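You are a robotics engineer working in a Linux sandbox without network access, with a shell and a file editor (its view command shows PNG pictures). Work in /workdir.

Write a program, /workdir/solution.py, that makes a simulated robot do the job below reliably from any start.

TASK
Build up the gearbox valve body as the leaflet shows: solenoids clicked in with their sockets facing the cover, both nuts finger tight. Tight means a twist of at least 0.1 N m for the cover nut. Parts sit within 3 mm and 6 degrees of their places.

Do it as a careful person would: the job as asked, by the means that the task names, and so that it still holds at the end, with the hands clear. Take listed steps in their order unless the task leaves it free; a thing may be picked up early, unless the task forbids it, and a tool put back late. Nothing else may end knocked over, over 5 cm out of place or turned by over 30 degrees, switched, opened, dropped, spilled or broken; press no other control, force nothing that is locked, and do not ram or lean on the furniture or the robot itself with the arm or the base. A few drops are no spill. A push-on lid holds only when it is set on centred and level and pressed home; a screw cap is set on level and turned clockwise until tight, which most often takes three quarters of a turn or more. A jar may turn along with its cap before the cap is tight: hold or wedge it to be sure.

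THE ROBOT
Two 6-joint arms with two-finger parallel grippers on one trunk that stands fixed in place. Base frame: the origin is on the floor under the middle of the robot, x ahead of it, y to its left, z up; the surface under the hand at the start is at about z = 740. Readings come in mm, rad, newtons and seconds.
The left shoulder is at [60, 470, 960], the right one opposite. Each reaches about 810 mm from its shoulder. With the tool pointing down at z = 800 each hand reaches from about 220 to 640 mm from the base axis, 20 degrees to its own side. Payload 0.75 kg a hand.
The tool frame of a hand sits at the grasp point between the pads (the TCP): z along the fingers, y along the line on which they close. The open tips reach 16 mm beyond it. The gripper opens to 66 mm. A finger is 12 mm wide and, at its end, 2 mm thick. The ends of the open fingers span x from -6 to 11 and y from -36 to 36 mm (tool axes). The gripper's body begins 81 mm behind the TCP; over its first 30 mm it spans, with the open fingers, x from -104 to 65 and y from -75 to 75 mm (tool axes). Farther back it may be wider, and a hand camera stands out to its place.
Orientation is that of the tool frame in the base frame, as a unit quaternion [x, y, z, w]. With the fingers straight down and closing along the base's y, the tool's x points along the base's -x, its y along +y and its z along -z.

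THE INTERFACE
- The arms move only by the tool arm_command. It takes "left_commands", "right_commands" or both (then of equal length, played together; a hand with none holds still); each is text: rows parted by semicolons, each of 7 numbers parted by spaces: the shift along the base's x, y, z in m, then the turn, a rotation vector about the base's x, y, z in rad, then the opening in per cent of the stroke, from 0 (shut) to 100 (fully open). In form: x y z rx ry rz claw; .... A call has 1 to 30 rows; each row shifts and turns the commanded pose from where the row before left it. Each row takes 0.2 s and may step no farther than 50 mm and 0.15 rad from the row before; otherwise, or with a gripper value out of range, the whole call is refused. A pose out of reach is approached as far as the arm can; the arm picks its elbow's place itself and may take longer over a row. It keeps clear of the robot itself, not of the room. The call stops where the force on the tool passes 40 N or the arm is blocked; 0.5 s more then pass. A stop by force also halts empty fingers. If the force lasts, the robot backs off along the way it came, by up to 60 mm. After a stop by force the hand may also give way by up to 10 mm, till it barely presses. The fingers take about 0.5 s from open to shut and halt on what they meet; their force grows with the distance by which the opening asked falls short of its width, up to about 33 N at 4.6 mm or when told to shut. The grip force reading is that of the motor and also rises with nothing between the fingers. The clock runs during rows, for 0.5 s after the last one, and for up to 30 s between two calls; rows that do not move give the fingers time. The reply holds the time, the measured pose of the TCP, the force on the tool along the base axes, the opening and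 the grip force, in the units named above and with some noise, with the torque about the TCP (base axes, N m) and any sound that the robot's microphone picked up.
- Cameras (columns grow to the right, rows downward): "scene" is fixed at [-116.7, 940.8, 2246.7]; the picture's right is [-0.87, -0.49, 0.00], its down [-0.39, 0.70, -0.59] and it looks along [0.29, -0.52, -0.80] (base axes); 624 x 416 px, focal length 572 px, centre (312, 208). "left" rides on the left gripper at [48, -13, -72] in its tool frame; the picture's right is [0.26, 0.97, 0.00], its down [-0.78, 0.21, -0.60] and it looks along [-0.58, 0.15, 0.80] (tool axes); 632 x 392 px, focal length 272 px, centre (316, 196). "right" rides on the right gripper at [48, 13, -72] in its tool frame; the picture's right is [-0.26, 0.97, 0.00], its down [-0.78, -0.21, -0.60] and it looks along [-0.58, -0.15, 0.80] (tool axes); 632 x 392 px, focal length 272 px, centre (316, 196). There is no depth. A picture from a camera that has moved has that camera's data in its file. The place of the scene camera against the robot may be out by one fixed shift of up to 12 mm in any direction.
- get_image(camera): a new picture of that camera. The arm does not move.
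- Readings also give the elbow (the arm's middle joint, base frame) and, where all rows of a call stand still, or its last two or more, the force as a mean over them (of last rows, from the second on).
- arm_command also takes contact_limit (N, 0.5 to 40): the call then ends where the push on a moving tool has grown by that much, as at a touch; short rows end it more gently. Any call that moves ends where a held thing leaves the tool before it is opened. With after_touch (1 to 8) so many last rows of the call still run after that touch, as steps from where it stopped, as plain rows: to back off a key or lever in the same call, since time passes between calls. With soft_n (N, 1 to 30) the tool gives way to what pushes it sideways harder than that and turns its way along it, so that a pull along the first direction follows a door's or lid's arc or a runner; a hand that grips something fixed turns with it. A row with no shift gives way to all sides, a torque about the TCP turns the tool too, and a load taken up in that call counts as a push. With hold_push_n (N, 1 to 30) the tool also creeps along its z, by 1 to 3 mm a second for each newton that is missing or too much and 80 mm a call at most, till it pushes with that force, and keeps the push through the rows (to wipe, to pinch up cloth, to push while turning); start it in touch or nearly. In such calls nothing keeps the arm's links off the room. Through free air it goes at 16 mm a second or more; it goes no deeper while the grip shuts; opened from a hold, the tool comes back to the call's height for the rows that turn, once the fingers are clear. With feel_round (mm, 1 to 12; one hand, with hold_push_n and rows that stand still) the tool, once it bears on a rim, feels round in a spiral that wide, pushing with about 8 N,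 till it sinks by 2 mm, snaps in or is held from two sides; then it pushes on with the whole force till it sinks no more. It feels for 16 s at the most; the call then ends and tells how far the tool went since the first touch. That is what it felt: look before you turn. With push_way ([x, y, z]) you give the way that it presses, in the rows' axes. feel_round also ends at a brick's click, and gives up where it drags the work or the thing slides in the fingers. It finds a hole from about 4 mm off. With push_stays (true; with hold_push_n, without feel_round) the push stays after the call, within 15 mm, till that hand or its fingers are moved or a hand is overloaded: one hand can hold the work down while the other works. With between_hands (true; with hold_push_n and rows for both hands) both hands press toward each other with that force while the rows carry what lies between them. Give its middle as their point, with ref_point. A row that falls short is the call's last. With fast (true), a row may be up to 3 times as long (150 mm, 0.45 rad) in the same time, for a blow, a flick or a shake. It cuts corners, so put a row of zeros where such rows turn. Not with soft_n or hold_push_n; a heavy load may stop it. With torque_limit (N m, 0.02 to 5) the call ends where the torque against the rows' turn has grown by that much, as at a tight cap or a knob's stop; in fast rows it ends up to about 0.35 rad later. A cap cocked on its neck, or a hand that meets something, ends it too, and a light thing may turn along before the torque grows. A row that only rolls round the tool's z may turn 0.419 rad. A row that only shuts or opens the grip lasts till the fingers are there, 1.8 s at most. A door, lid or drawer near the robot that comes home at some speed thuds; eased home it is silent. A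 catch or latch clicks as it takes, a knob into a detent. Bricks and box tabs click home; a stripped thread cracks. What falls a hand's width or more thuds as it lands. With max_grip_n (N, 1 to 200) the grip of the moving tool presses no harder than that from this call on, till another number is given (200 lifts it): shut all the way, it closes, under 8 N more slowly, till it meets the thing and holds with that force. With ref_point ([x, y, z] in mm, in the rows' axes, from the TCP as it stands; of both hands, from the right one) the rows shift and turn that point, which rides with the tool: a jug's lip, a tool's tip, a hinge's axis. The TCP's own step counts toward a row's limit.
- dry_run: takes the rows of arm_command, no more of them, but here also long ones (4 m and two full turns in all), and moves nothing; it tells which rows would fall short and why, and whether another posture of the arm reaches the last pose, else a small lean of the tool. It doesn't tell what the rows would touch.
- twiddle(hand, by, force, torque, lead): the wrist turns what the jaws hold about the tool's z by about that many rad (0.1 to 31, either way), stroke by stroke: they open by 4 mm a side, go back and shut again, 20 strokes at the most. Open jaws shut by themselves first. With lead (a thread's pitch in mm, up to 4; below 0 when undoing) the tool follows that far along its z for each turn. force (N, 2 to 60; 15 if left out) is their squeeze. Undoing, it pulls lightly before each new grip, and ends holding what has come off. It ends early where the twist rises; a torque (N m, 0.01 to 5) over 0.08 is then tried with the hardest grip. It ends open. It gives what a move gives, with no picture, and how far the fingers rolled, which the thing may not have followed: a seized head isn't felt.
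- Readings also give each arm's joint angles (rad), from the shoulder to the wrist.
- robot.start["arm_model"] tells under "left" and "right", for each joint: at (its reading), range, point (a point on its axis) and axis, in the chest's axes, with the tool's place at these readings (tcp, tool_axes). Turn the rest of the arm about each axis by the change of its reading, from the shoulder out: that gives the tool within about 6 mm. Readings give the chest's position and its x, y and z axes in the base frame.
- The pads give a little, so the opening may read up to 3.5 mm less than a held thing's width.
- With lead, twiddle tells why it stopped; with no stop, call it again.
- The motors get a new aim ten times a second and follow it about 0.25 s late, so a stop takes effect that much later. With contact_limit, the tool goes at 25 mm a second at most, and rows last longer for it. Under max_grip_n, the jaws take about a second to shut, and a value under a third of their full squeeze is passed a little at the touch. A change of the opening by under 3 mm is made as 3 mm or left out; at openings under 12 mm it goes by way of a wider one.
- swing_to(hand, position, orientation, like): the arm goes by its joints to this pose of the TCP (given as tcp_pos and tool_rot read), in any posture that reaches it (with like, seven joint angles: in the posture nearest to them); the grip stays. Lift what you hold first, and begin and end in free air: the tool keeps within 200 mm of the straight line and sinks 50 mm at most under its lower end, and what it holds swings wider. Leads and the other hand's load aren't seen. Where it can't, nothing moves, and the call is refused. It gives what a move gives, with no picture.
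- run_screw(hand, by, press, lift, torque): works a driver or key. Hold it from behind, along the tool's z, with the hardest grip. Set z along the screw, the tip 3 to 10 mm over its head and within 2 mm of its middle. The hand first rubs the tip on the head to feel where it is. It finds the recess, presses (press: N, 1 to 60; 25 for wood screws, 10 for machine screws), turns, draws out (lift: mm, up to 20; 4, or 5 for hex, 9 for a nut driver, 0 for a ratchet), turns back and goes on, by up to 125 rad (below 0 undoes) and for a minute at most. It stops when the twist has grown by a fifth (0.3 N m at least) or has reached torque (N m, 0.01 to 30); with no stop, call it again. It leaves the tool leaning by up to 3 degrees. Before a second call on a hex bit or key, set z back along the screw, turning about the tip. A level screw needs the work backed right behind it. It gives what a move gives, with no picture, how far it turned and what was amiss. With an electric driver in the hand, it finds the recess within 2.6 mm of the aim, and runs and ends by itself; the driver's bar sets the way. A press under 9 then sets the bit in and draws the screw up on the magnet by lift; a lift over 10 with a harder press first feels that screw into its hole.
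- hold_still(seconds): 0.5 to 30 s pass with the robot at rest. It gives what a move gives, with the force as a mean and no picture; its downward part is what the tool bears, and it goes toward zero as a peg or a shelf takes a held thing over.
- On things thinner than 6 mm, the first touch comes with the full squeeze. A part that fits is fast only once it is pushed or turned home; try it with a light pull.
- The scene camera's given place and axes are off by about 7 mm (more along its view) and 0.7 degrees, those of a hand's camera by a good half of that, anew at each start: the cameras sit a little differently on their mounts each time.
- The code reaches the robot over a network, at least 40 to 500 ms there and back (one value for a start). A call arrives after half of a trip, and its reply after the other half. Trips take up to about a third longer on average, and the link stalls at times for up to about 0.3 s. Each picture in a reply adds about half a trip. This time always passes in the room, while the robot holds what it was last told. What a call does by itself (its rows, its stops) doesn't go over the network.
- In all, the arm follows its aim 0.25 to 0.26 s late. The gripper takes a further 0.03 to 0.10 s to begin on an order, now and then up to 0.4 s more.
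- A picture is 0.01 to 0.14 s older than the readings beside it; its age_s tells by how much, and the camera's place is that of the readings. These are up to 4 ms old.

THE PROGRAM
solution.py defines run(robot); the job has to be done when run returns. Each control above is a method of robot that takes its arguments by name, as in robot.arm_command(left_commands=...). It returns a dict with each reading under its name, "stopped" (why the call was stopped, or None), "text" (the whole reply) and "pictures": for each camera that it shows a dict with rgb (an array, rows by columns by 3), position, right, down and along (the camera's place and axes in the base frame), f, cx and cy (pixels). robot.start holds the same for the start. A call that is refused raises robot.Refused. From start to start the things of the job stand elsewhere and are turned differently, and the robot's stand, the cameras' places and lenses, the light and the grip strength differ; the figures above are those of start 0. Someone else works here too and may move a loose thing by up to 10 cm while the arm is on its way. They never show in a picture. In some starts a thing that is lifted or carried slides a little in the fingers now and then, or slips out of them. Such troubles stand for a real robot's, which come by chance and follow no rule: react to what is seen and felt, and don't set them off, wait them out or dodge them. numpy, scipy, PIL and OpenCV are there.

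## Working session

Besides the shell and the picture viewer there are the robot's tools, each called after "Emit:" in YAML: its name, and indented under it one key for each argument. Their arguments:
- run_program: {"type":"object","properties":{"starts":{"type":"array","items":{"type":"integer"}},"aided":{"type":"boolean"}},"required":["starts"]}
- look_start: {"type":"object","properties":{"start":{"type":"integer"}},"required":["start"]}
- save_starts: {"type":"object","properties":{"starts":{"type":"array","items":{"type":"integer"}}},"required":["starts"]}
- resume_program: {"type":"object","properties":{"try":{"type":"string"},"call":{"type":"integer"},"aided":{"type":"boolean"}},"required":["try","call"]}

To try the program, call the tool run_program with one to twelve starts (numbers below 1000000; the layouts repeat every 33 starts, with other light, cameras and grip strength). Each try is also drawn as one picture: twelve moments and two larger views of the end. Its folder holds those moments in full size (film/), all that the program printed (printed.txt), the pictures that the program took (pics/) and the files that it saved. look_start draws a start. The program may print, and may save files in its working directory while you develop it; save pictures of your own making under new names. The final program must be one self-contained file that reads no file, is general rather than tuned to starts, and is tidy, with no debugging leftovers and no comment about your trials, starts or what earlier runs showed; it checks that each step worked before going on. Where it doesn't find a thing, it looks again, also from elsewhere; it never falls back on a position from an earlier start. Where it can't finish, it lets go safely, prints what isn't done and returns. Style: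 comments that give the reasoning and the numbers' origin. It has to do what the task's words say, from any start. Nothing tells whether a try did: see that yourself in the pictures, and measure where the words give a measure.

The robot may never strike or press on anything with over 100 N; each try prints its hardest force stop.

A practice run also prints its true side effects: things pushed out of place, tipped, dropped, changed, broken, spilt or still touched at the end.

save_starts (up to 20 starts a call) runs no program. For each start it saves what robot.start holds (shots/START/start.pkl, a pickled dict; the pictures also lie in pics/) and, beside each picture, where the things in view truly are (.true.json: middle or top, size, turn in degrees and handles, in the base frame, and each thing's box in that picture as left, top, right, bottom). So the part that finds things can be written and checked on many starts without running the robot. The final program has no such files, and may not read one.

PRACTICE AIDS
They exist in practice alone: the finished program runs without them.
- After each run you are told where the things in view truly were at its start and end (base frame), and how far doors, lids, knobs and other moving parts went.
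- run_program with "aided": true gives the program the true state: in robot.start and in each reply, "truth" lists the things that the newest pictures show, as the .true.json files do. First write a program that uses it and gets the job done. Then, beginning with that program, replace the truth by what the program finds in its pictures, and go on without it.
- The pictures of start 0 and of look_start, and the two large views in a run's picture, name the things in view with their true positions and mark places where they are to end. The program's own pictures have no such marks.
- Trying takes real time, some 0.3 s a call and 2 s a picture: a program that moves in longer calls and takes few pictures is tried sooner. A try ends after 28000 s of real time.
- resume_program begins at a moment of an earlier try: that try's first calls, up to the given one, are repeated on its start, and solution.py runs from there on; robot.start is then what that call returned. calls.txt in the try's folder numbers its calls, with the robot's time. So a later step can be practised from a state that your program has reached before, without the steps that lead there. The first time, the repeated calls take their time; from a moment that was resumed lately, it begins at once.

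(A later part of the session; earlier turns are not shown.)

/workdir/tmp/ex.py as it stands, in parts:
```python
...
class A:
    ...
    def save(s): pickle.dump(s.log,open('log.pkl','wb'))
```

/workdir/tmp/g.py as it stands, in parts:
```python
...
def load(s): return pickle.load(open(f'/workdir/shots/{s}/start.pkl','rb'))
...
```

Emit:
run_program:
  starts: [104,105,106,107,108,109,110,111,112,113,114,115]

```text
start 104: the program ran to its end; ended at 1599 s after 922 calls; force stops 0; side effects: none; picture: runs/050_start104/film.png
truly, at the start (base frame, mm): accumulator piston middle [518.0, -137.0, 752.0], turned -94.0 degrees; coil spring middle [430.0, -188.0, 762.0], turned -101.0 degrees; accumulator piston middle [571.0, -236.0, 752.0], turned -72.0 degrees; coil spring middle [421.0, -238.0, 762.0], turned -101.0 degrees; accumulator piston middle [641.0, -290.0, 752.0], turned -84.0 degrees; coil spring middle [439.0, -139.0, 762.0], turned -101.0 degrees; oil screen middle [393.0, -115.0, 766.0], turned -101.0 degrees; oil screen middle [386.0, -155.0, 766.0], turned -101.0 degrees; feed pipe middle [373.0, -221.0, 772.0], turned -101.0 degrees; accumulator cover middle [581.0, 398.0, 755.0], turned -87.0 degrees; shift solenoid middle [472.0, 372.0, 781.0], turned -83.0 degrees; shift solenoid middle [478.0, 323.0, 781.0], turned -83.0 degrees; shift solenoid middle [485.0, 273.0, 781.0], turned -83.0 degrees; shift solenoid middle [409.0, 364.0, 781.0], turned -83.0 degrees; shift solenoid middle [415.0, 314.0, 781.0], turned -83.0 degrees; shift solenoid middle [421.0, 265.0, 781.0], turned -83.0 degrees
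truly, at the end (base frame, mm): oil screen middle [493.0, 0.0, 788.0], turned -57.0 degrees; oil screen middle [493.0, -35.0, 788.0], turned -130.0 degrees; feed pipe middle [443.0, -18.0, 794.0], turned -90.0 degrees; accumulator cover middle [458.0, 116.0, 807.0], turned -90.0 degrees; shift solenoid middle [537.0, 17.0, 803.0], turned -89.0 degrees; shift solenoid middle [537.0, 185.0, 803.0], turned -90.0 degrees; shift solenoid middle [537.0, 59.0, 803.0], turned -90.0 degrees; shift solenoid middle [537.0, -25.0, 803.0], turned -90.0 degrees; shift solenoid middle [537.0, 143.0, 803.0], turned -90.0 degrees; shift solenoid middle [537.0, 101.0, 803.0], turned -90.0 degrees; cover nut middle [458.0, 37.0, 826.0], turned -81.0 degrees; cover nut middle [458.0, 193.0, 826.0], turned -45.0 degrees; solenoid holder middle [451.0, 319.0, 755.0], turned -83.0 degrees; spring holder middle [404.0, -185.0, 749.0], turned -101.0 degrees
A nut is tight at 0.29 N m.
A nut is tight at 0.23 N m.
The valve body is built up.

start 105: the program ran to its end; ended at 1351 s after 891 calls; force stops 0; side effects: none; picture: runs/050_start105/film.png
truly, at the start (base frame, mm): accumulator piston middle [560.0, -111.0, 752.0], turned -118.0 degrees; coil spring middle [387.0, -187.0, 762.0], turned -86.0 degrees; accumulator piston middle [634.0, -118.0, 752.0], turned -125.0 degrees; coil spring middle [391.0, -236.0, 762.0], turned -86.0 degrees; accumulator piston middle [523.0, -323.0, 752.0], turned -88.0 degrees; coil spring middle [383.0, -137.0, 762.0], turned -86.0 degrees; oil screen middle [332.0, -125.0, 766.0], turned -86.0 degrees; oil screen middle [335.0, -165.0, 766.0], turned -86.0 degrees; feed pipe middle [340.0, -232.0, 772.0], turned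 -86.0 degrees; accumulator cover middle [548.0, 426.0, 755.0], turned -100.0 degrees; shift solenoid middle [397.0, 416.0, 781.0], turned -83.0 degrees; shift solenoid middle [403.0, 366.0, 781.0], turned -83.0 degrees; shift solenoid middle [410.0, 317.0, 781.0], turned -83.0 degrees; shift solenoid middle [334.0, 408.0, 781.0], turned -83.0 degrees; shift solenoid middle [340.0, 358.0, 781.0], turned -83.0 degrees; shift solenoid middle [346.0, 309.0, 781.0], turned -83.0 degrees
truly, at the end (base frame, mm): oil screen middle [493.0, 0.0, 788.0], turned -70.0 degrees; oil screen middle [493.0, -35.0, 788.0], turned -26.0 degrees; feed pipe middle [443.0, -18.0, 794.0], turned -90.0 degrees; accumulator cover middle [458.0, 115.0, 807.0], turned -90.0 degrees; shift solenoid middle [537.0, 17.0, 803.0], turned -90.0 degrees; shift solenoid middle [537.0, 185.0, 803.0], turned -90.0 degrees; shift solenoid middle [537.0, 59.0, 803.0], turned -90.0 degrees; shift solenoid middle [537.0, -25.0, 803.0], turned -90.0 degrees; shift solenoid middle [537.0, 143.0, 803.0], turned -90.0 degrees; shift solenoid middle [537.0, 101.0, 803.0], turned -90.0 degrees; cover nut middle [458.0, 37.0, 826.0], turned -23.0 degrees; cover nut middle [458.0, 193.0, 826.0], turned -9.0 degrees; spring holder middle [359.0, -189.0, 749.0], turned -86.0 degrees; solenoid holder middle [375.0, 363.0, 755.0], turned -83.0 degrees
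A nut is tight at 0.32 N m.
A nut is tight at 0.27 N m.
The valve body is built up.

start 106: the program ran to its end; ended at 1452 s after 944 calls; force stops 0; side effects: none; picture: runs/050_start106/film.png
truly, at the start (base frame, mm): accumulator piston middle [514.0, -257.0, 752.0], turned -97.0 degrees; coil spring middle [402.0, -297.0, 762.0], turned -65.0 degrees; accumulator piston middle [572.0, -229.0, 752.0], turned -76.0 degrees; coil spring middle [422.0, -343.0, 762.0], turned -65.0 degrees; accumulator piston middle [701.0, -271.0, 752.0], turned -69.0 degrees; coil spring middle [381.0, -252.0, 762.0], turned -65.0 degrees; oil screen middle [329.0, -259.0, 766.0], turned -65.0 degrees; oil screen middle [346.0, -296.0, 766.0], turned -65.0 degrees; feed pipe middle [374.0, -356.0, 772.0], turned -65.0 degrees; accumulator cover middle [669.0, 131.0, 755.0], turned -80.0 degrees; shift solenoid middle [474.0, 302.0, 781.0], turned -119.0 degrees; shift solenoid middle [449.0, 258.0, 781.0], turned -119.0 degrees; shift solenoid middle [425.0, 215.0, 781.0], turned -119.0 degrees; shift solenoid middle [418.0, 333.0, 781.0], turned -119.0 degrees; shift solenoid middle [393.0, 289.0, 781.0], turned -119.0 degrees; shift solenoid middle [369.0, 246.0, 781.0], turned -119.0 degrees
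truly, at the end (base frame, mm): accumulator cover middle [458.0, 15.0, 807.0], turned -90.0 degrees; shift solenoid middle [537.0, -41.0, 803.0], turned -90.0 degrees; shift solenoid middle [537.0, -125.0, 803.0], turned -90.0 degrees; shift solenoid middle [537.0, 1.0, 803.0], turned -90.0 degrees; shift solenoid middle [537.0, 43.0, 803.0], turned -90.0 degrees; cover nut middle [458.0, 93.0, 826.0], turned -23.0 degrees; cover nut middle [458.0, -63.0, 826.0], turned 78.0 degrees; solenoid holder middle [421.0, 273.0, 755.0], turned -119.0 degrees; spring holder middle [376.0, -310.0, 749.0], turned -65.0 degrees
A nut is tight at 0.33 N m.
A nut is tight at 0.30 N m.
The valve body is built up.

start 107: the program ran to its end; ended at 1381 s after 838 calls; force stops 0; side effects: none; picture: runs/050_start107/film.png
truly, at the start (base frame, mm): accumulator piston middle [567.0, -92.0, 752.0], turned -78.0 degrees; coil spring middle [399.0, -255.0, 762.0], turned -126.0 degrees; accumulator piston middle [576.0, -226.0, 752.0], turned -85.0 degrees; coil spring middle [369.0, -295.0, 762.0], turned -126.0 degrees; accumulator piston middle [537.0, -159.0, 752.0], turned -52.0 degrees; coil spring middle [428.0, -214.0, 762.0], turned -126.0 degrees; oil screen middle [396.0, -173.0, 766.0], turned -126.0 degrees; oil screen middle [373.0, -205.0, 766.0], turned -126.0 degrees; feed pipe middle [333.0, -259.0, 772.0], turned -126.0 degrees; accumulator cover middle [657.0, 326.0, 755.0], turned -98.0 degrees; shift solenoid middle [495.0, 434.0, 781.0], turned -107.0 degrees; shift solenoid middle [481.0, 386.0, 781.0], turned -107.0 degrees; shift solenoid middle [466.0, 339.0, 781.0], turned -107.0 degrees; shift solenoid middle [434.0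, 453.0, 781.0], turned -107.0 degrees; shift solenoid middle [420.0, 405.0, 781.0], turned -107.0 degrees; shift solenoid middle [405.0, 357.0, 781.0], turned -107.0 degrees
truly, at the end (base frame, mm): oil screen middle [493.0, 0.0, 788.0], turned -64.0 degrees; oil screen middle [493.0, -35.0, 788.0], turned -65.0 degrees; feed pipe middle [443.0, -18.0, 794.0], turned -90.0 degrees; accumulator cover middle [458.0, 115.0, 807.0], turned -90.0 degrees; shift solenoid middle [537.0, 17.0, 803.0], turned -90.0 degrees; shift solenoid middle [537.0, 185.0, 803.0], turned -90.0 degrees; shift solenoid middle [537.0, 59.0, 803.0], turned -90.0 degrees; shift solenoid middle [537.0, -25.0, 803.0], turned -89.0 degrees; shift solenoid middle [537.0, 101.0, 803.0], turned -90.0 degrees; shift solenoid middle [537.0, 143.0, 803.0], turned -90.0 degrees; cover nut middle [458.0, 37.0, 826.0], turned -83.0 degrees; spring holder middle [379.0, -240.0, 749.0], turned -126.0 degrees; solenoid holder middle [453.0, 395.0, 755.0], turned -107.0 degrees
A nut is tight at 0.28 N m.
A nut is tight at 0.25 N m.
The valve body is built up.

start 108: the program ran to its end; ended at 1368 s after 857 calls; force stops 0; side effects: none; picture: runs/050_start108/film.png
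truly, at the start (base frame, mm): accumulator piston middle [609.0, -117.0, 752.0], turned -119.0 degrees; coil spring middle [491.0, -237.0, 762.0], turned -81.0 degrees; accumulator piston middle [585.0, -234.0, 752.0], turned -88.0 degrees; coil spring middle [499.0, -287.0, 762.0], turned -81.0 degrees; accumulator piston middle [572.0, -329.0, 752.0], turned -125.0 degrees; coil spring middle [483.0, -188.0, 762.0], turned -81.0 degrees; oil screen middle [431.0, -181.0, 766.0], turned -81.0 degrees; oil screen middle [438.0, -221.0, 766.0], turned -81.0 degrees; feed pipe middle [449.0, -287.0, 772.0], turned -81.0 degrees; accumulator cover middle [643.0, 372.0, 755.0], turned -119.0 degrees; shift solenoid middle [433.0, 358.0, 781.0], turned -117.0 degrees; shift solenoid middle [410.0, 313.0, 781.0], turned -117.0 degrees; shift solenoid middle [399.0, 431.0, 781.0], turned -117.0 degrees; shift solenoid middle [376.0, 387.0, 781.0], turned -117.0 degrees; shift solenoid middle [353.0, 342.0, 781.0], turned -117.0 degrees; cover nut middle [613.0, -50.0, 746.0], turned -63.0 degrees
truly, at the end (base frame, mm): oil screen middle [493.0, 0.0, 788.0], turned -28.0 degrees; oil screen middle [493.0, -35.0, 788.0], turned -21.0 degrees; feed pipe middle [443.0, -18.0, 794.0], turned -90.0 degrees; accumulator cover middle [458.0, 115.0, 807.0], turned -90.0 degrees; shift solenoid middle [537.0, 17.0, 803.0], turned -90.0 degrees; shift solenoid middle [537.0, 185.0, 803.0], turned -90.0 degrees; shift solenoid middle [537.0, 59.0, 803.0], turned -90.0 degrees; shift solenoid middle [537.0, -25.0, 803.0], turned -90.0 degrees; shift solenoid middle [537.0, 101.0, 803.0], turned -90.0 degrees; shift solenoid middle [537.0, 143.0, 803.0], turned -90.0 degrees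; cover nut middle [458.0, 37.0, 826.0], turned -84.0 degrees; spring holder middle [462.0, -244.0, 749.0], turned -80.0 degrees; solenoid holder middle [405.0, 371.0, 755.0], turned -117.0 degrees
A nut is tight at 0.27 N m.
A nut is tight at 0.32 N m.
The valve body is built up.

start 109: the program ran to its end; ended at 1436 s after 852 calls; force stops 0; side effects: none; picture: runs/050_start109/film.png
truly, at the start (base frame, mm): accumulator piston middle [558.0, -140.0, 752.0], turned -55.0 degrees; coil spring middle [420.0, -241.0, 762.0], turned -96.0 degrees; accumulator piston middle [615.0, -86.0, 752.0], turned -64.0 degrees; coil spring middle [414.0, -291.0, 762.0], turned -96.0 degrees; accumulator piston middle [676.0, -293.0, 752.0], turned -78.0 degrees; coil spring middle [425.0, -192.0, 762.0], turned -96.0 degrees; oil screen middle [377.0, -171.0, 766.0], turned -96.0 degrees; oil screen middle [373.0, -211.0, 766.0], turned -96.0 degrees; feed pipe middle [365.0, -278.0, 772.0], turned -96.0 degrees; accumulator cover middle [593.0, 395.0, 755.0], turned -122.0 degrees; shift solenoid middle [435.0, 441.0, 781.0], turned -83.0 degrees; shift solenoid middle [441.0, 391.0, 781.0], turned -83.0 degrees; shift solenoid middle [447.0, 342.0, 781.0], turned -83.0 degrees; shift solenoid middle [371.0, 433.0, 781.0], turned -83.0 degrees; shift solenoid middle [378.0, 383.0, 781.0], turned -83.0 degrees; shift solenoid middle [384.0, 334.0, 781.0], turned -83.0 degrees
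truly, at the end (base frame, mm): oil screen middle [493.0, 0.0, 788.0], turned -148.0 degrees; oil screen middle [493.0, -35.0, 788.0], turned -32.0 degrees; feed pipe middle [443.0, -18.0, 794.0], turned -90.0 degrees; accumulator cover middle [458.0, 115.0, 807.0], turned -90.0 degrees; shift solenoid middle [537.0, 17.0, 803.0], turned -90.0 degrees; shift solenoid middle [537.0, 185.0, 803.0], turned -91.0 degrees; shift solenoid middle [537.0, 59.0, 803.0], turned -90.0 degrees; shift solenoid middle [537.0, -25.0, 803.0], turned -90.0 degrees; shift solenoid middle [537.0, 143.0, 803.0], turned -90.0 degrees; shift solenoid middle [537.0, 101.0, 803.0], turned -90.0 degrees; cover nut middle [458.0, 37.0, 826.0], turned -23.0 degrees; spring holder middle [391.0, -242.0, 749.0], turned -96.0 degrees; solenoid holder middle [414.0, 388.0, 755.0], turned -83.0 degrees
A nut is tight at 0.32 N m.
A nut is tight at 0.19 N m.
The valve body is built up.

start 110: the program ran to its end; ended at 1552 s after 896 calls; force stops 0; side effects: none; picture: runs/050_start110/film.png
truly, at the start (base frame, mm): accumulator piston middle [579.0, -110.0, 752.0], turned -101.0 degrees; coil spring middle [474.0, -209.0, 762.0], turned -112.0 degrees; accumulator piston middle [558.0, -179.0, 752.0], turned -101.0 degrees; coil spring middle [456.0, -255.0, 762.0], turned -112.0 degrees; accumulator piston middle [579.0, -241.0, 752.0], turned -107.0 degrees; coil spring middle [493.0, -162.0, 762.0], turned -112.0 degrees; oil screen middle [452.0, -130.0, 766.0], turned -112.0 degrees; oil screen middle [437.0, -167.0, 766.0], turned -112.0 degrees; feed pipe middle [412.0, -229.0, 772.0], turned -112.0 degrees; accumulator cover middle [701.0, 269.0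, 755.0], turned -93.0 degrees; shift solenoid middle [482.0, 463.0, 781.0], turned -57.0 degrees; shift solenoid middle [509.0, 421.0, 781.0], turned -57.0 degrees; shift solenoid middle [536.0, 378.0, 781.0], turned -57.0 degrees; shift solenoid middle [428.0, 428.0, 781.0], turned -57.0 degrees; shift solenoid middle [455.0, 386.0, 781.0], turned -57.0 degrees; shift solenoid middle [482.0, 344.0, 781.0], turned -57.0 degrees
truly, at the end (base frame, mm): oil screen middle [493.0, 0.0, 788.0], turned -58.0 degrees; oil screen middle [493.0, -35.0, 788.0], turned -64.0 degrees; feed pipe middle [443.0, -18.0, 794.0], turned -90.0 degrees; accumulator cover middle [457.0, 115.0, 807.0], turned -90.0 degrees; shift solenoid middle [537.0, 185.0, 803.0], turned -90.0 degrees; shift solenoid middle [537.0, 17.0, 803.0], turned -90.0 degrees; shift solenoid middle [537.0, 59.0, 803.0], turned -90.0 degrees; shift solenoid middle [537.0, -25.0, 803.0], turned -90.0 degrees; shift solenoid middle [537.0, 143.0, 803.0], turned -90.0 degrees; shift solenoid middle [537.0, 101.0, 803.0], turned -90.0 degrees; cover nut middle [458.0, 37.0, 826.0], turned -36.0 degrees; cover nut middle [458.0, 193.0, 826.0], turned 53.0 degrees; spring holder middle [450.0, -198.0, 749.0], turned -111.0 degrees; solenoid holder middle [482.0, 407.0, 755.0], turned -59.0 degrees
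A nut is tight at 0.31 N m.
A nut is tight at 0.23 N m.
The valve body is built up.

start 111: the program ran to its end; ended at 1386 s after 895 calls; force stops 0; side effects: none; picture: runs/050_start111/film.png
truly, at the start (base frame, mm): accumulator piston middle [653.0, -161.0, 752.0], turned -114.0 degrees; coil spring middle [493.0, -330.0, 762.0], turned -96.0 degrees; accumulator piston middle [558.0, -269.0, 752.0], turned -70.0 degrees; coil spring middle [488.0, -380.0, 762.0], turned -96.0 degrees; accumulator piston middle [653.0, -398.0, 752.0], turned -113.0 degrees; coil spring middle [498.0, -280.0, 762.0], turned -96.0 degrees; oil screen middle [450.0, -260.0, 766.0], turned -96.0 degrees; oil screen middle [446.0, -300.0, 766.0], turned -96.0 degrees; feed pipe middle [439.0, -366.0, 772.0], turned -96.0 degrees; accumulator cover middle [673.0, 137.0, 755.0], turned -89.0 degrees; shift solenoid middle [463.0, 295.0, 781.0], turned -79.0 degrees; shift solenoid middle [473.0, 246.0, 781.0], turned -79.0 degrees; shift solenoid middle [483.0, 197.0, 781.0], turned -79.0 degrees; shift solenoid middle [401.0, 283.0, 781.0], turned -79.0 degrees; shift solenoid middle [410.0, 234.0, 781.0], turned -79.0 degrees; shift solenoid middle [420.0, 184.0, 781.0], turned -79.0 degrees
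truly, at the end (base frame, mm): oil screen middle [493.0, -99.0, 788.0], turned -83.0 degrees; oil screen middle [493.0, -135.0, 788.0], turned -111.0 degrees; feed pipe middle [443.0, -118.0, 794.0], turned -90.0 degrees; accumulator cover middle [458.0, 15.0, 807.0], turned -90.0 degrees; shift solenoid middle [537.0, -83.0, 803.0], turned -90.0 degrees; shift solenoid middle [537.0, 85.0, 803.0], turned -90.0 degrees; shift solenoid middle [537.0, -41.0, 803.0], turned -89.0 degrees; shift solenoid middle [537.0, -125.0, 803.0], turned -90.0 degrees; shift solenoid middle [537.0, 43.0, 803.0], turned -90.0 degrees; shift solenoid middle [537.0, 1.0, 803.0], turned -90.0 degrees; cover nut middle [458.0, -63.0, 826.0], turned -113.0 degrees; cover nut middle [458.0, 93.0, 826.0], turned -25.0 degrees; solenoid holder middle [444.0, 243.0, 755.0], turned -79.0 degrees; spring holder middle [468.0, -327.0, 749.0], turned -96.0 degrees
A nut is tight at 0.23 N m.
A nut is tight at 0.20 N m.
The valve body is built up.

start 112: the program ran to its end; ended at 1280 s after 766 calls; force stops 0; side effects: none; picture: runs/050_start112/film.png
truly, at the start (base frame, mm): accumulator piston middle [565.0, -151.0, 752.0], turned -107.0 degrees; coil spring middle [386.0, -176.0, 762.0], turned -56.0 degrees; accumulator piston middle [694.0, -146.0, 752.0], turned -129.0 degrees; coil spring middle [415.0, -217.0, 762.0], turned -56.0 degrees; accumulator piston middle [610.0, -314.0, 752.0], turned -96.0 degrees; coil spring middle [358.0, -134.0, 762.0], turned -56.0 degrees; oil screen middle [308.0, -150.0, 766.0], turned -56.0 degrees; oil screen middle [331.0, -183.0, 766.0], turned -56.0 degrees; feed pipe middle [369.0, -238.0, 772.0],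 turned -56.0 degrees; accumulator cover middle [677.0, 269.0, 755.0], turned -68.0 degrees; shift solenoid middle [455.0, 459.0, 781.0], turned -57.0 degrees; shift solenoid middle [482.0, 417.0, 781.0], turned -57.0 degrees; shift solenoid middle [510.0, 375.0, 781.0], turned -57.0 degrees; shift solenoid middle [401.0, 424.0, 781.0], turned -57.0 degrees; shift solenoid middle [429.0, 382.0, 781.0], turned -57.0 degrees; shift solenoid middle [456.0, 340.0, 781.0], turned -57.0 degrees
truly, at the end (base frame, mm): oil screen middle [493.0, -35.0, 788.0], turned -10.0 degrees; oil screen middle [493.0, 0.0, 788.0], turned 3.0 degrees; feed pipe middle [443.0, -18.0, 794.0], turned -90.0 degrees; accumulator cover middle [458.0, 115.0, 807.0], turned -90.0 degrees; shift solenoid middle [537.0, 185.0, 803.0], turned -90.0 degrees; shift solenoid middle [537.0, 17.0, 803.0], turned -90.0 degrees; shift solenoid middle [537.0, 59.0, 803.0], turned -90.0 degrees; shift solenoid middle [537.0, -25.0, 803.0], turned -90.0 degrees; shift solenoid middle [537.0, 143.0, 803.0], turned -90.0 degrees; shift solenoid middle [537.0, 101.0, 803.0], turned -90.0 degrees; cover nut middle [458.0, 37.0, 826.0], turned -82.0 degrees; cover nut middle [458.0, 193.0, 826.0], turned -68.0 degrees; spring holder middle [364.0, -190.0, 749.0], turned -55.0 degrees; solenoid holder middle [458.0, 402.0, 755.0], turned -57.0 degrees
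A nut is tight at 0.30 N m.
A nut is tight at 0.21 N m.
The valve body is built up.

start 113: the program ran to its end; ended at 1367 s after 880 calls; force stops 0; side effects: none; picture: runs/050_start113/film.png
truly, at the start (base frame, mm): accumulator piston middle [572.0, -104.0, 752.0], turned -123.0 degrees; coil spring middle [453.0, -242.0, 762.0], turned -118.0 degrees; accumulator piston middle [564.0, -202.0, 752.0], turned -112.0 degrees; coil spring middle [430.0, -286.0, 762.0], turned -118.0 degrees; accumulator piston middle [615.0, -299.0, 752.0], turned -74.0 degrees; coil spring middle [476.0, -198.0, 762.0], turned -118.0 degrees; oil screen middle [439.0, -161.0, 766.0], turned -118.0 degrees; oil screen middle [420.0, -197.0, 766.0], turned -118.0 degrees; feed pipe middle [389.0, -256.0, 772.0], turned -118.0 degrees; accumulator cover middle [597.0, 334.0, 755.0], turned -84.0 degrees; shift solenoid middle [420.0, 369.0, 781.0], turned -108.0 degrees; shift solenoid middle [404.0, 321.0, 781.0], turned -108.0 degrees; shift solenoid middle [389.0, 274.0, 781.0], turned -108.0 degrees; shift solenoid middle [359.0, 389.0, 781.0], turned -108.0 degrees; shift solenoid middle [344.0, 341.0, 781.0], turned -108.0 degrees; shift solenoid middle [328.0, 294.0, 781.0], turned -108.0 degrees
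truly, at the end (base frame, mm): oil screen middle [493.0, 0.0, 788.0], turned -62.0 degrees; oil screen middle [493.0, -35.0, 788.0], turned -59.0 degrees; feed pipe middle [443.0, -18.0, 794.0], turned -90.0 degrees; accumulator cover middle [458.0, 115.0, 807.0], turned -90.0 degrees; shift solenoid middle [537.0, 17.0, 803.0], turned -89.0 degrees; shift solenoid middle [537.0, 185.0, 803.0], turned -90.0 degrees; shift solenoid middle [537.0, 59.0, 803.0], turned -90.0 degrees; shift solenoid middle [537.0, -25.0, 803.0], turned -90.0 degrees; shift solenoid middle [537.0, 143.0, 803.0], turned -90.0 degrees; shift solenoid middle [537.0, 101.0, 803.0], turned -90.0 degrees; cover nut middle [458.0, 193.0, 826.0], turned -7.0 degrees; cover nut middle [458.0, 37.0, 826.0], turned -24.0 degrees; spring holder middle [429.0, -231.0, 749.0], turned -117.0 degrees; solenoid holder middle [377.0, 330.0, 755.0], turned -108.0 degrees
A nut is tight at 0.27 N m.
A nut is tight at 0.29 N m.
The valve body is built up.

start 114: the program ran to its end; ended at 1756 s after 997 calls; force stops 1, the hardest at 40 N; side effects: none; picture: runs/050_start114/film.png
truly, at the start (base frame, mm): accumulator piston middle [481.0, -129.0, 752.0], turned -123.0 degrees; coil spring middle [360.0, -199.0, 762.0], turned -90.0 degrees; accumulator piston middle [514.0, -259.0, 752.0], turned -105.0 degrees; coil spring middle [360.0, -249.0, 762.0], turned -90.0 degrees; accumulator piston middle [639.0, -301.0, 752.0], turned -97.0 degrees; coil spring middle [360.0, -149.0, 762.0], turned -90.0 degrees; oil screen middle [310.0, -134.0, 766.0], turned -90.0 degrees; oil screen middle [310.0, -174.0, 766.0], turned -90.0 degrees; feed pipe middle [310.0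, -241.0, 772.0], turned -90.0 degrees; accumulator cover middle [676.0, 371.0, 755.0], turned -103.0 degrees; shift solenoid middle [467.0, 409.0, 781.0], turned -84.0 degrees; shift solenoid middle [473.0, 360.0, 781.0], turned -84.0 degrees; shift solenoid middle [478.0, 310.0, 781.0], turned -84.0 degrees; shift solenoid middle [404.0, 402.0, 781.0], turned -84.0 degrees; shift solenoid middle [409.0, 353.0, 781.0], turned -84.0 degrees; shift solenoid middle [414.0, 303.0, 781.0], turned -84.0 degrees
truly, at the end (base frame, mm): oil screen middle [493.0, 0.0, 788.0], turned -45.0 degrees; oil screen middle [493.0, -34.0, 788.0], turned -30.0 degrees; feed pipe middle [443.0, -18.0, 794.0], turned -90.0 degrees; accumulator cover middle [458.0, 115.0, 807.0], turned -90.0 degrees; shift solenoid middle [537.0, 17.0, 803.0], turned -90.0 degrees; shift solenoid middle [537.0, 185.0, 803.0], turned -90.0 degrees; shift solenoid middle [537.0, 59.0, 803.0], turned -90.0 degrees; shift solenoid middle [537.0, -25.0, 803.0], turned -90.0 degrees; shift solenoid middle [537.0, 143.0, 803.0], turned -90.0 degrees; shift solenoid middle [537.0, 101.0, 803.0], turned -90.0 degrees; cover nut middle [458.0, 37.0, 826.0], turned -41.0 degrees; cover nut middle [458.0, 193.0, 826.0], turned -23.0 degrees; spring holder middle [334.0, -199.0, 749.0], turned -90.0 degrees; solenoid holder middle [444.0, 357.0, 755.0], turned -84.0 degrees
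A nut is tight at 0.26 N m.
A nut is tight at 0.23 N m.
The valve body is built up.

start 115: the program ran to its end; ended at 1647 s after 1004 calls; force stops 0; side effects: none; picture: runs/050_start115/film.png
truly, at the start (base frame, mm): accumulator piston middle [528.0, -164.0, 752.0], turned -107.0 degrees; coil spring middle [380.0, -211.0, 762.0], turned -70.0 degrees; accumulator piston middle [473.0, -254.0, 752.0], turned -105.0 degrees; coil spring middle [398.0, -258.0, 762.0], turned -70.0 degrees; accumulator piston middle [554.0, -233.0, 752.0], turned -71.0 degrees; coil spring middle [363.0, -164.0, 762.0], turned -70.0 degrees; oil screen middle [311.0, -168.0, 766.0], turned -70.0 degrees; oil screen middle [325.0, -205.0, 766.0], turned -70.0 degrees; feed pipe middle [348.0, -268.0, 772.0], turned -70.0 degrees; accumulator cover middle [633.0, 260.0, 755.0], turned -97.0 degrees; shift solenoid middle [385.0, 392.0, 781.0], turned -90.0 degrees; shift solenoid middle [385.0, 342.0, 781.0], turned -90.0 degrees; shift solenoid middle [385.0, 292.0, 781.0], turned -90.0 degrees; shift solenoid middle [321.0, 392.0, 781.0], turned -90.0 degrees; shift solenoid middle [321.0, 342.0, 781.0], turned -90.0 degrees; shift solenoid middle [321.0, 292.0, 781.0], turned -90.0 degrees
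truly, at the end (base frame, mm): oil screen middle [493.0, 1.0, 788.0], turned -124.0 degrees; oil screen middle [493.0, -35.0, 788.0], turned -8.0 degrees; feed pipe middle [443.0, -18.0, 794.0], turned -90.0 degrees; accumulator cover middle [457.0, 115.0, 807.0], turned -90.0 degrees; shift solenoid middle [537.0, 185.0, 803.0], turned -91.0 degrees; shift solenoid middle [537.0, 17.0, 803.0], turned -90.0 degrees; shift solenoid middle [537.0, 59.0, 803.0], turned -90.0 degrees; shift solenoid middle [537.0, -25.0, 803.0], turned -89.0 degrees; shift solenoid middle [537.0, 143.0, 803.0], turned -90.0 degrees; shift solenoid middle [537.0, 101.0, 803.0], turned -90.0 degrees; cover nut middle [458.0, 37.0, 826.0], turned -85.0 degrees; cover nut middle [458.0, 193.0, 826.0], turned -9.0 degrees; spring holder middle [354.0, -223.0, 749.0], turned -68.0 degrees; solenoid holder middle [356.0, 343.0, 755.0], turned -90.0 degrees
A nut is tight at 0.23 N m.
A nut is tight at 0.23 N m.
The valve body is built up.
```

```bash
cd /workdir; for d in runs/050_*; do echo "${d##*_}: $(grep -v -E '^[0-9]+ [0-9.]+ s (arm_command|get_image|swing_to)$' $d/calls.txt | cut -c1-110 | tr '\n' '|' | cut -c1-700)"; done; head -3 runs/050_start114/calls.txt; cat runs/050_start114/pics/005_left.json | tr -d ' \n' | cut -c1-500
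```

```text
start104: 
start105: 
start106: 
start107: 
start108: 
start109: 
start110: 
start111: 
start112: 
start113: 
start114: 
start115: 
1 1.6 s swing_to
2 3.5 s swing_to
3 5.9 s swing_to
{"position":[387.7,118.9,1067.9],"right":[0.5121,0.8589,-0.0064],"down":[0.6907,-0.4073,0.5976],"along":[0.5106,-0.3104,-0.8018],"f":271.8,"cx":316.0,"cy":196.0,"age_s":0.031}
```

View /workdir/runs/050_start114/film.png

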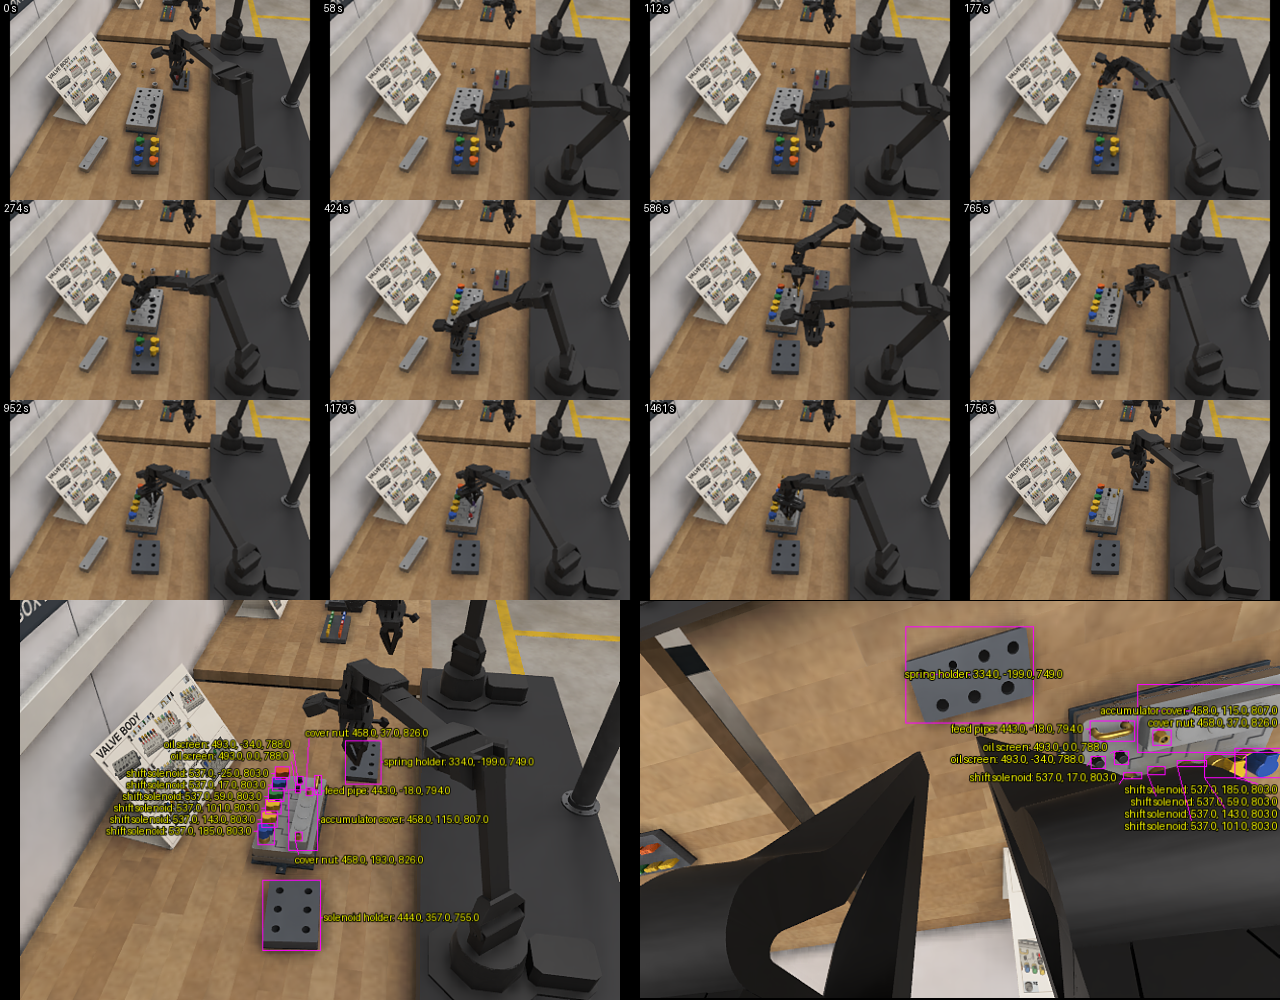

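```bash
cd /workdir; cat > tmp/y7.py <<'E'
import glob, re, json, numpy as np
from PIL import Image, ImageDraw
num=lambda f:int(re.findall(r'/(\d+)_(?:left|right)',f)[0])
def pics(s):
    fs=sorted(glob.glob(f'/workdir/runs/050_start{s}/pics/*_left.png')+glob.glob(f'/workdir/runs/050_start{s}/pics/*_right.png'), key=num)[2:]
    return [(num(f),f,np.array(json.load(open(f[:-3]+'json'))['position'])) for f in fs]
def sheet(items,cols,w):
    h=w*392//632; W=Image.new('RGB',(w*cols,h*-(-len(items)//cols)))
    for i,f in enumerate(items):
        im=Image.open(f).convert('RGB').resize((w,h)); ImageDraw.Draw(im).text((4,h-14),f[23:26]+' '+f.split('/')[-1][:-4],fill='yellow'); W.paste(im,(w*(i%cols),h*(i//cols)))
    W.save('/workdir/tmp/a.png')
if __name__=='__main__':
    out=[]
    for s in range(104,116):
        P=pics(s); by=-20 if s in (106,111) else 80
        first=next(i for i in range(1,len(P)) if 'right' in P[i-1][1] and 'left' in P[i][1])
        print(s,len(P),'high views:',[n for n,f,p in P[first:] if p[2]>955 and (p[2]>975 or n>0)])
        k=next(i for i in range(len(P)*6//10,len(P)) if 'left' in P[i][1] and P[i][2][0]>520 and P[i][2][1]>by+90 and P[i][2][2]<900)
        out.append(P[k-1][1])
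    sheet(out,3,421)
E
python3 tmp/y7.py
```

```text
104 131 high views: [443, 445, 447, 449, 889, 981]
105 129 high views: [852, 947]
106 141 high views: [861, 879, 881, 883, 888, 890, 896, 898, 900, 904, 906, 908, 910, 912, 914, 1002]
107 124 high views: [495, 497, 499, 501, 802, 895]
108 134 high views: [820, 913]
109 131 high views: [826, 909]
110 137 high views: [535, 537, 539, 542, 847, 957]
111 131 high views: [707, 709, 711, 713, 849, 954]
112 121 high views: [418, 420, 422, 424, 733, 771, 820]
113 131 high views: [836, 938]
114 143 high views: [603, 605, 607, 610, 911, 980, 1059]
115 150 high views: [955, 1065]
```

View /workdir/tmp/a.png

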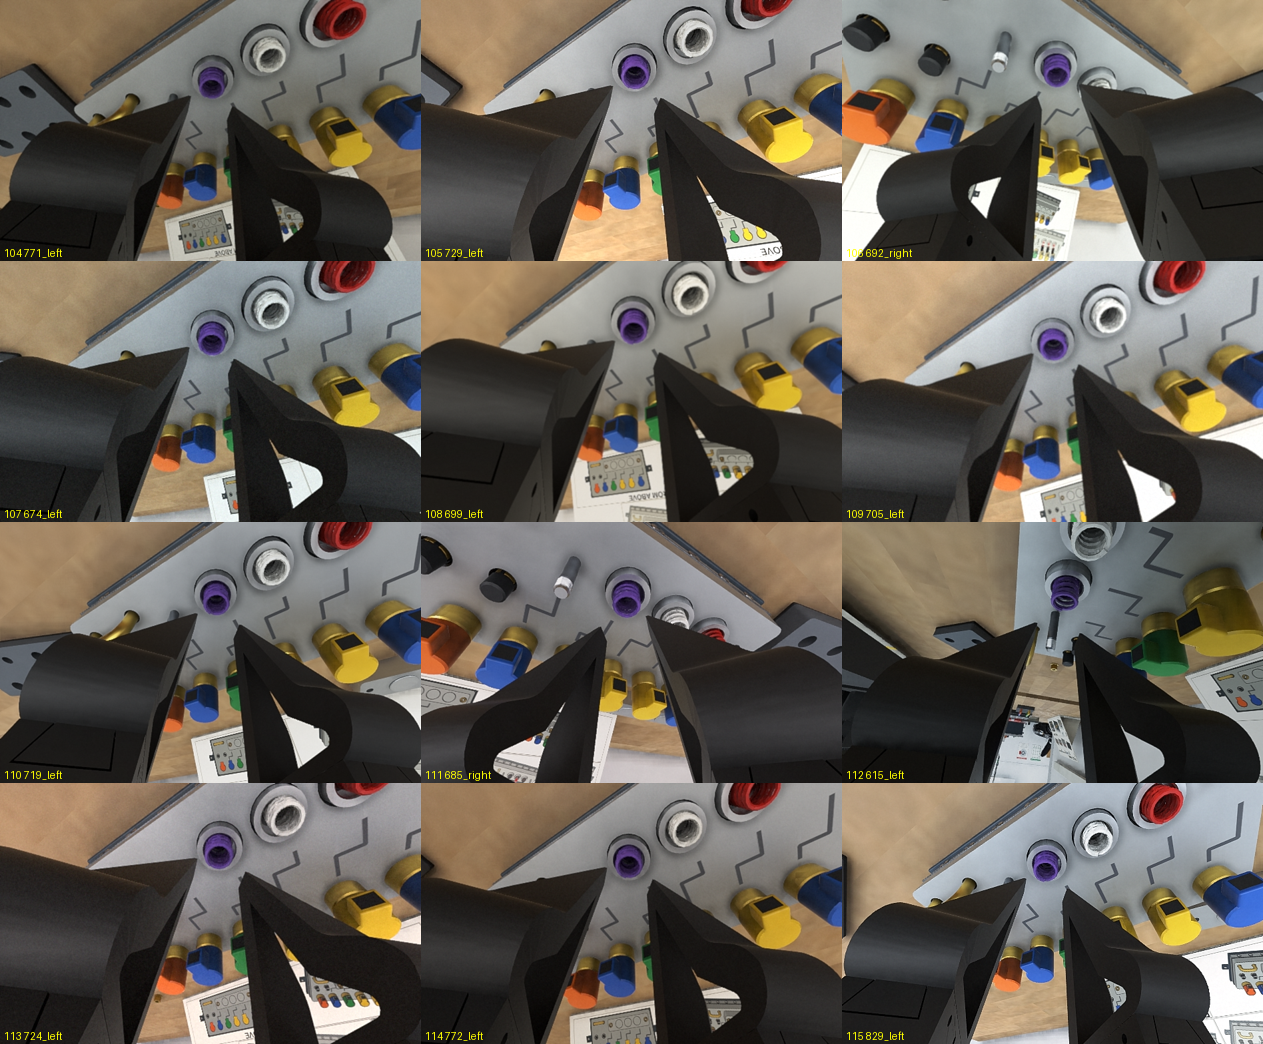

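```bash
cd /workdir/tmp; python3 - <<'E'
from y7 import *
out=[]
for s,n in ((104,443),(106,879),(107,495),(110,535),(111,707),(112,418),(114,603)):
    P=pics(s); k=[p[0] for p in P].index(n); out+=[P[k-2][1],P[k-1][1]]
for s,n in ((107,802),(108,820),(109,826),(106,1002)): out+=[p[1] for p in pics(s) if p[0]==n]
for s,n in ((106,692),(112,615)):
    P=pics(s); k=[p[0] for p in P].index(n); out+=[P[k+j][1] for j in ((-4,-8,3) if s==106 else (-6,-12,3))]
sheet(out,4,330)
print([(p[0],p[1][-6]) for p in pics(114)][25:])
E
```

```text
[(69, 'h'), (72, 'h'), (74, 'h'), (78, 'f'), (89, 'f'), (97, 'f'), (100, 'f'), (103, 'f'), (111, 'f'), (127, 'f'), (138, 'f'), (150, 'f'), (161, 'f'), (167, 'f'), (169, 'f'), (178, 'f'), (180, 'f'), (189, 'f'), (191, 'f'), (194, 'f'), (203, 'f'), (213, 'f'), (218, 'f'), (228, 'f'), (239, 'f'), (244, 'f'), (255, 'f'), (265, 'f'), (275, 'f'), (286, 'f'), (299, 'f'), (302, 'f'), (312, 'f'), (324, 'f'), (330, 'f'), (332, 'f'), (336, 'f'), (345, 'f'), (354, 'f'), (362, 'f'), (364, 'f'), (369, 'f'), (371, 'f'), (382, 'f'), (390, 'f'), (394, 'h'), (404, 'h'), (414, 'h'), (422, 'h'), (424, 'h'), (434, 'h'), (441, 'h'), (449, 'h'), (451, 'h'), (466, 'h'), (475, 'f'), (483, 'f'), (489, 'f'), (498, 'f'), (513, 'f'), (517, 'h'), (526, 'h'), (533, 'f'), (547, 'f'), (552, 'f'), (560, 'f'), (573, 'f'), (576, 'h'), (591, 'h'), (599, 'f'), (601, 'f'), (603, 'f'), (605, 'f'), (607, 'f'), (610, 'f'), (612, 'f'), (622, 'f'), (625, 'f'), (633, 'f'), (644, 'f'), (647, 'h'), (658, 'h'), (666, 'f'), (673, 'f'), (677, 'f'), (683, 'f'), (686, 'h'), (696, 'h'), (704, 'f'), (713, 'f'), (720, 'f'), (726, 'f'), (730, 'h'), (741, 'h'), (748, 'f'), (756, 'f'), (765, 'f'), (772, 'f'), (774, 'f'), (792, 'f'), (804, 'f'), (814, 'f'), (824, 'f'), (827, 'h'), (835, 'h'), (843,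 'f'), (855, 'f'), (911, 'f'), (916, 'h'), (926, 'h'), (933, 'f'), (942, 'f'), (944, 'f'), (952, 'f'), (961, 'f'), (971, 'f'), (980, 'f'), (1059, 'f')]
```

View /workdir/tmp/a.png

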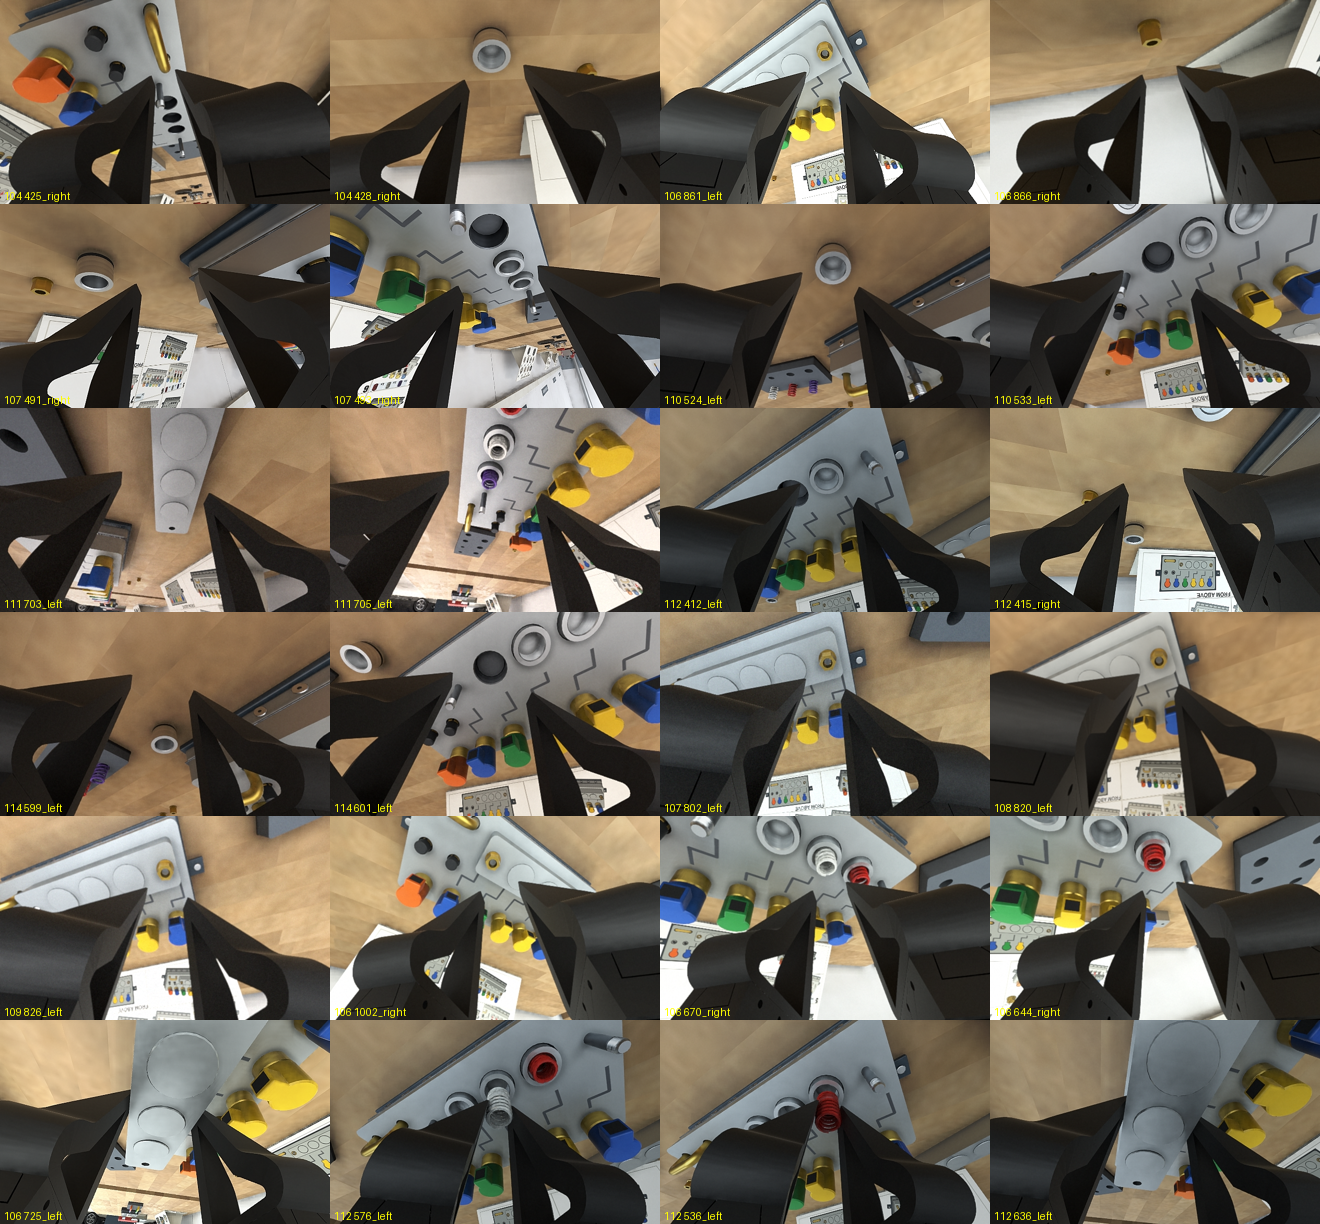

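```bash
cd /workdir/tmp; python3 - <<'E'
from y7 import *
sheet([p[1] for p in pics(114) if p[0]>=926],3,421)
E
cd /workdir; md5sum solution.py runs/050_start114/solution.py; grep -n -i -E "truth|note\(|LOG\b|open\(|pickle|debug|TODO|trial|start [0-9]|run [0-9]|earlier" solution.py; grep -n "print(" solution.py; rm -rf __pycache__
```

```text
2df9fb09c9906ddf9b36c94c7aa7d2e1  solution.py
2df9fb09c9906ddf9b36c94c7aa7d2e1  runs/050_start114/solution.py
264:    top = np.nan_to_num(np.log(blue + 25), nan=4.0)
295:    dim = np.log(np.maximum(image, 0.4 * np.percentile(image, 75) + 1)).astype(np.float32)
1828:        print(f"A nut is tight at {twist:.2f} N m.")
1976:        print("The valve body is built up.")
1980:        print(f"Stopped: {trouble}. Not fitted: {missing}.")
```

View /workdir/tmp/a.png

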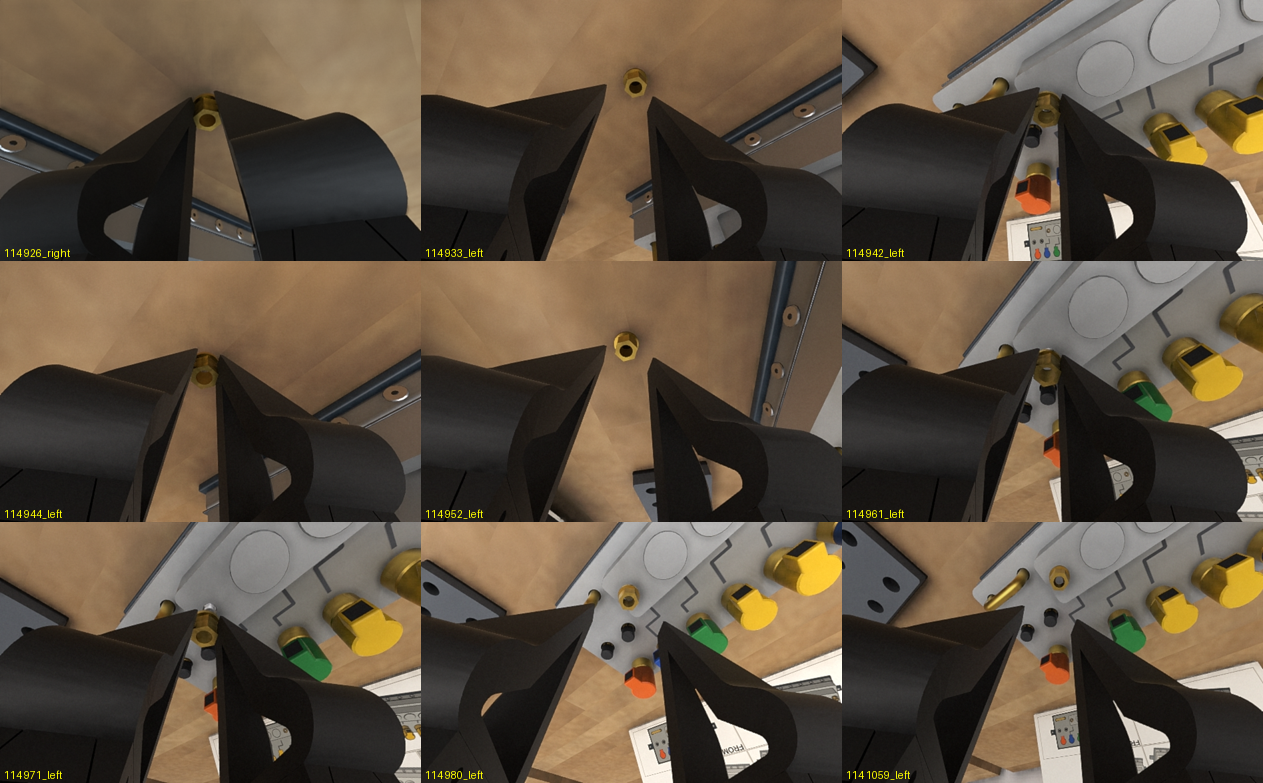

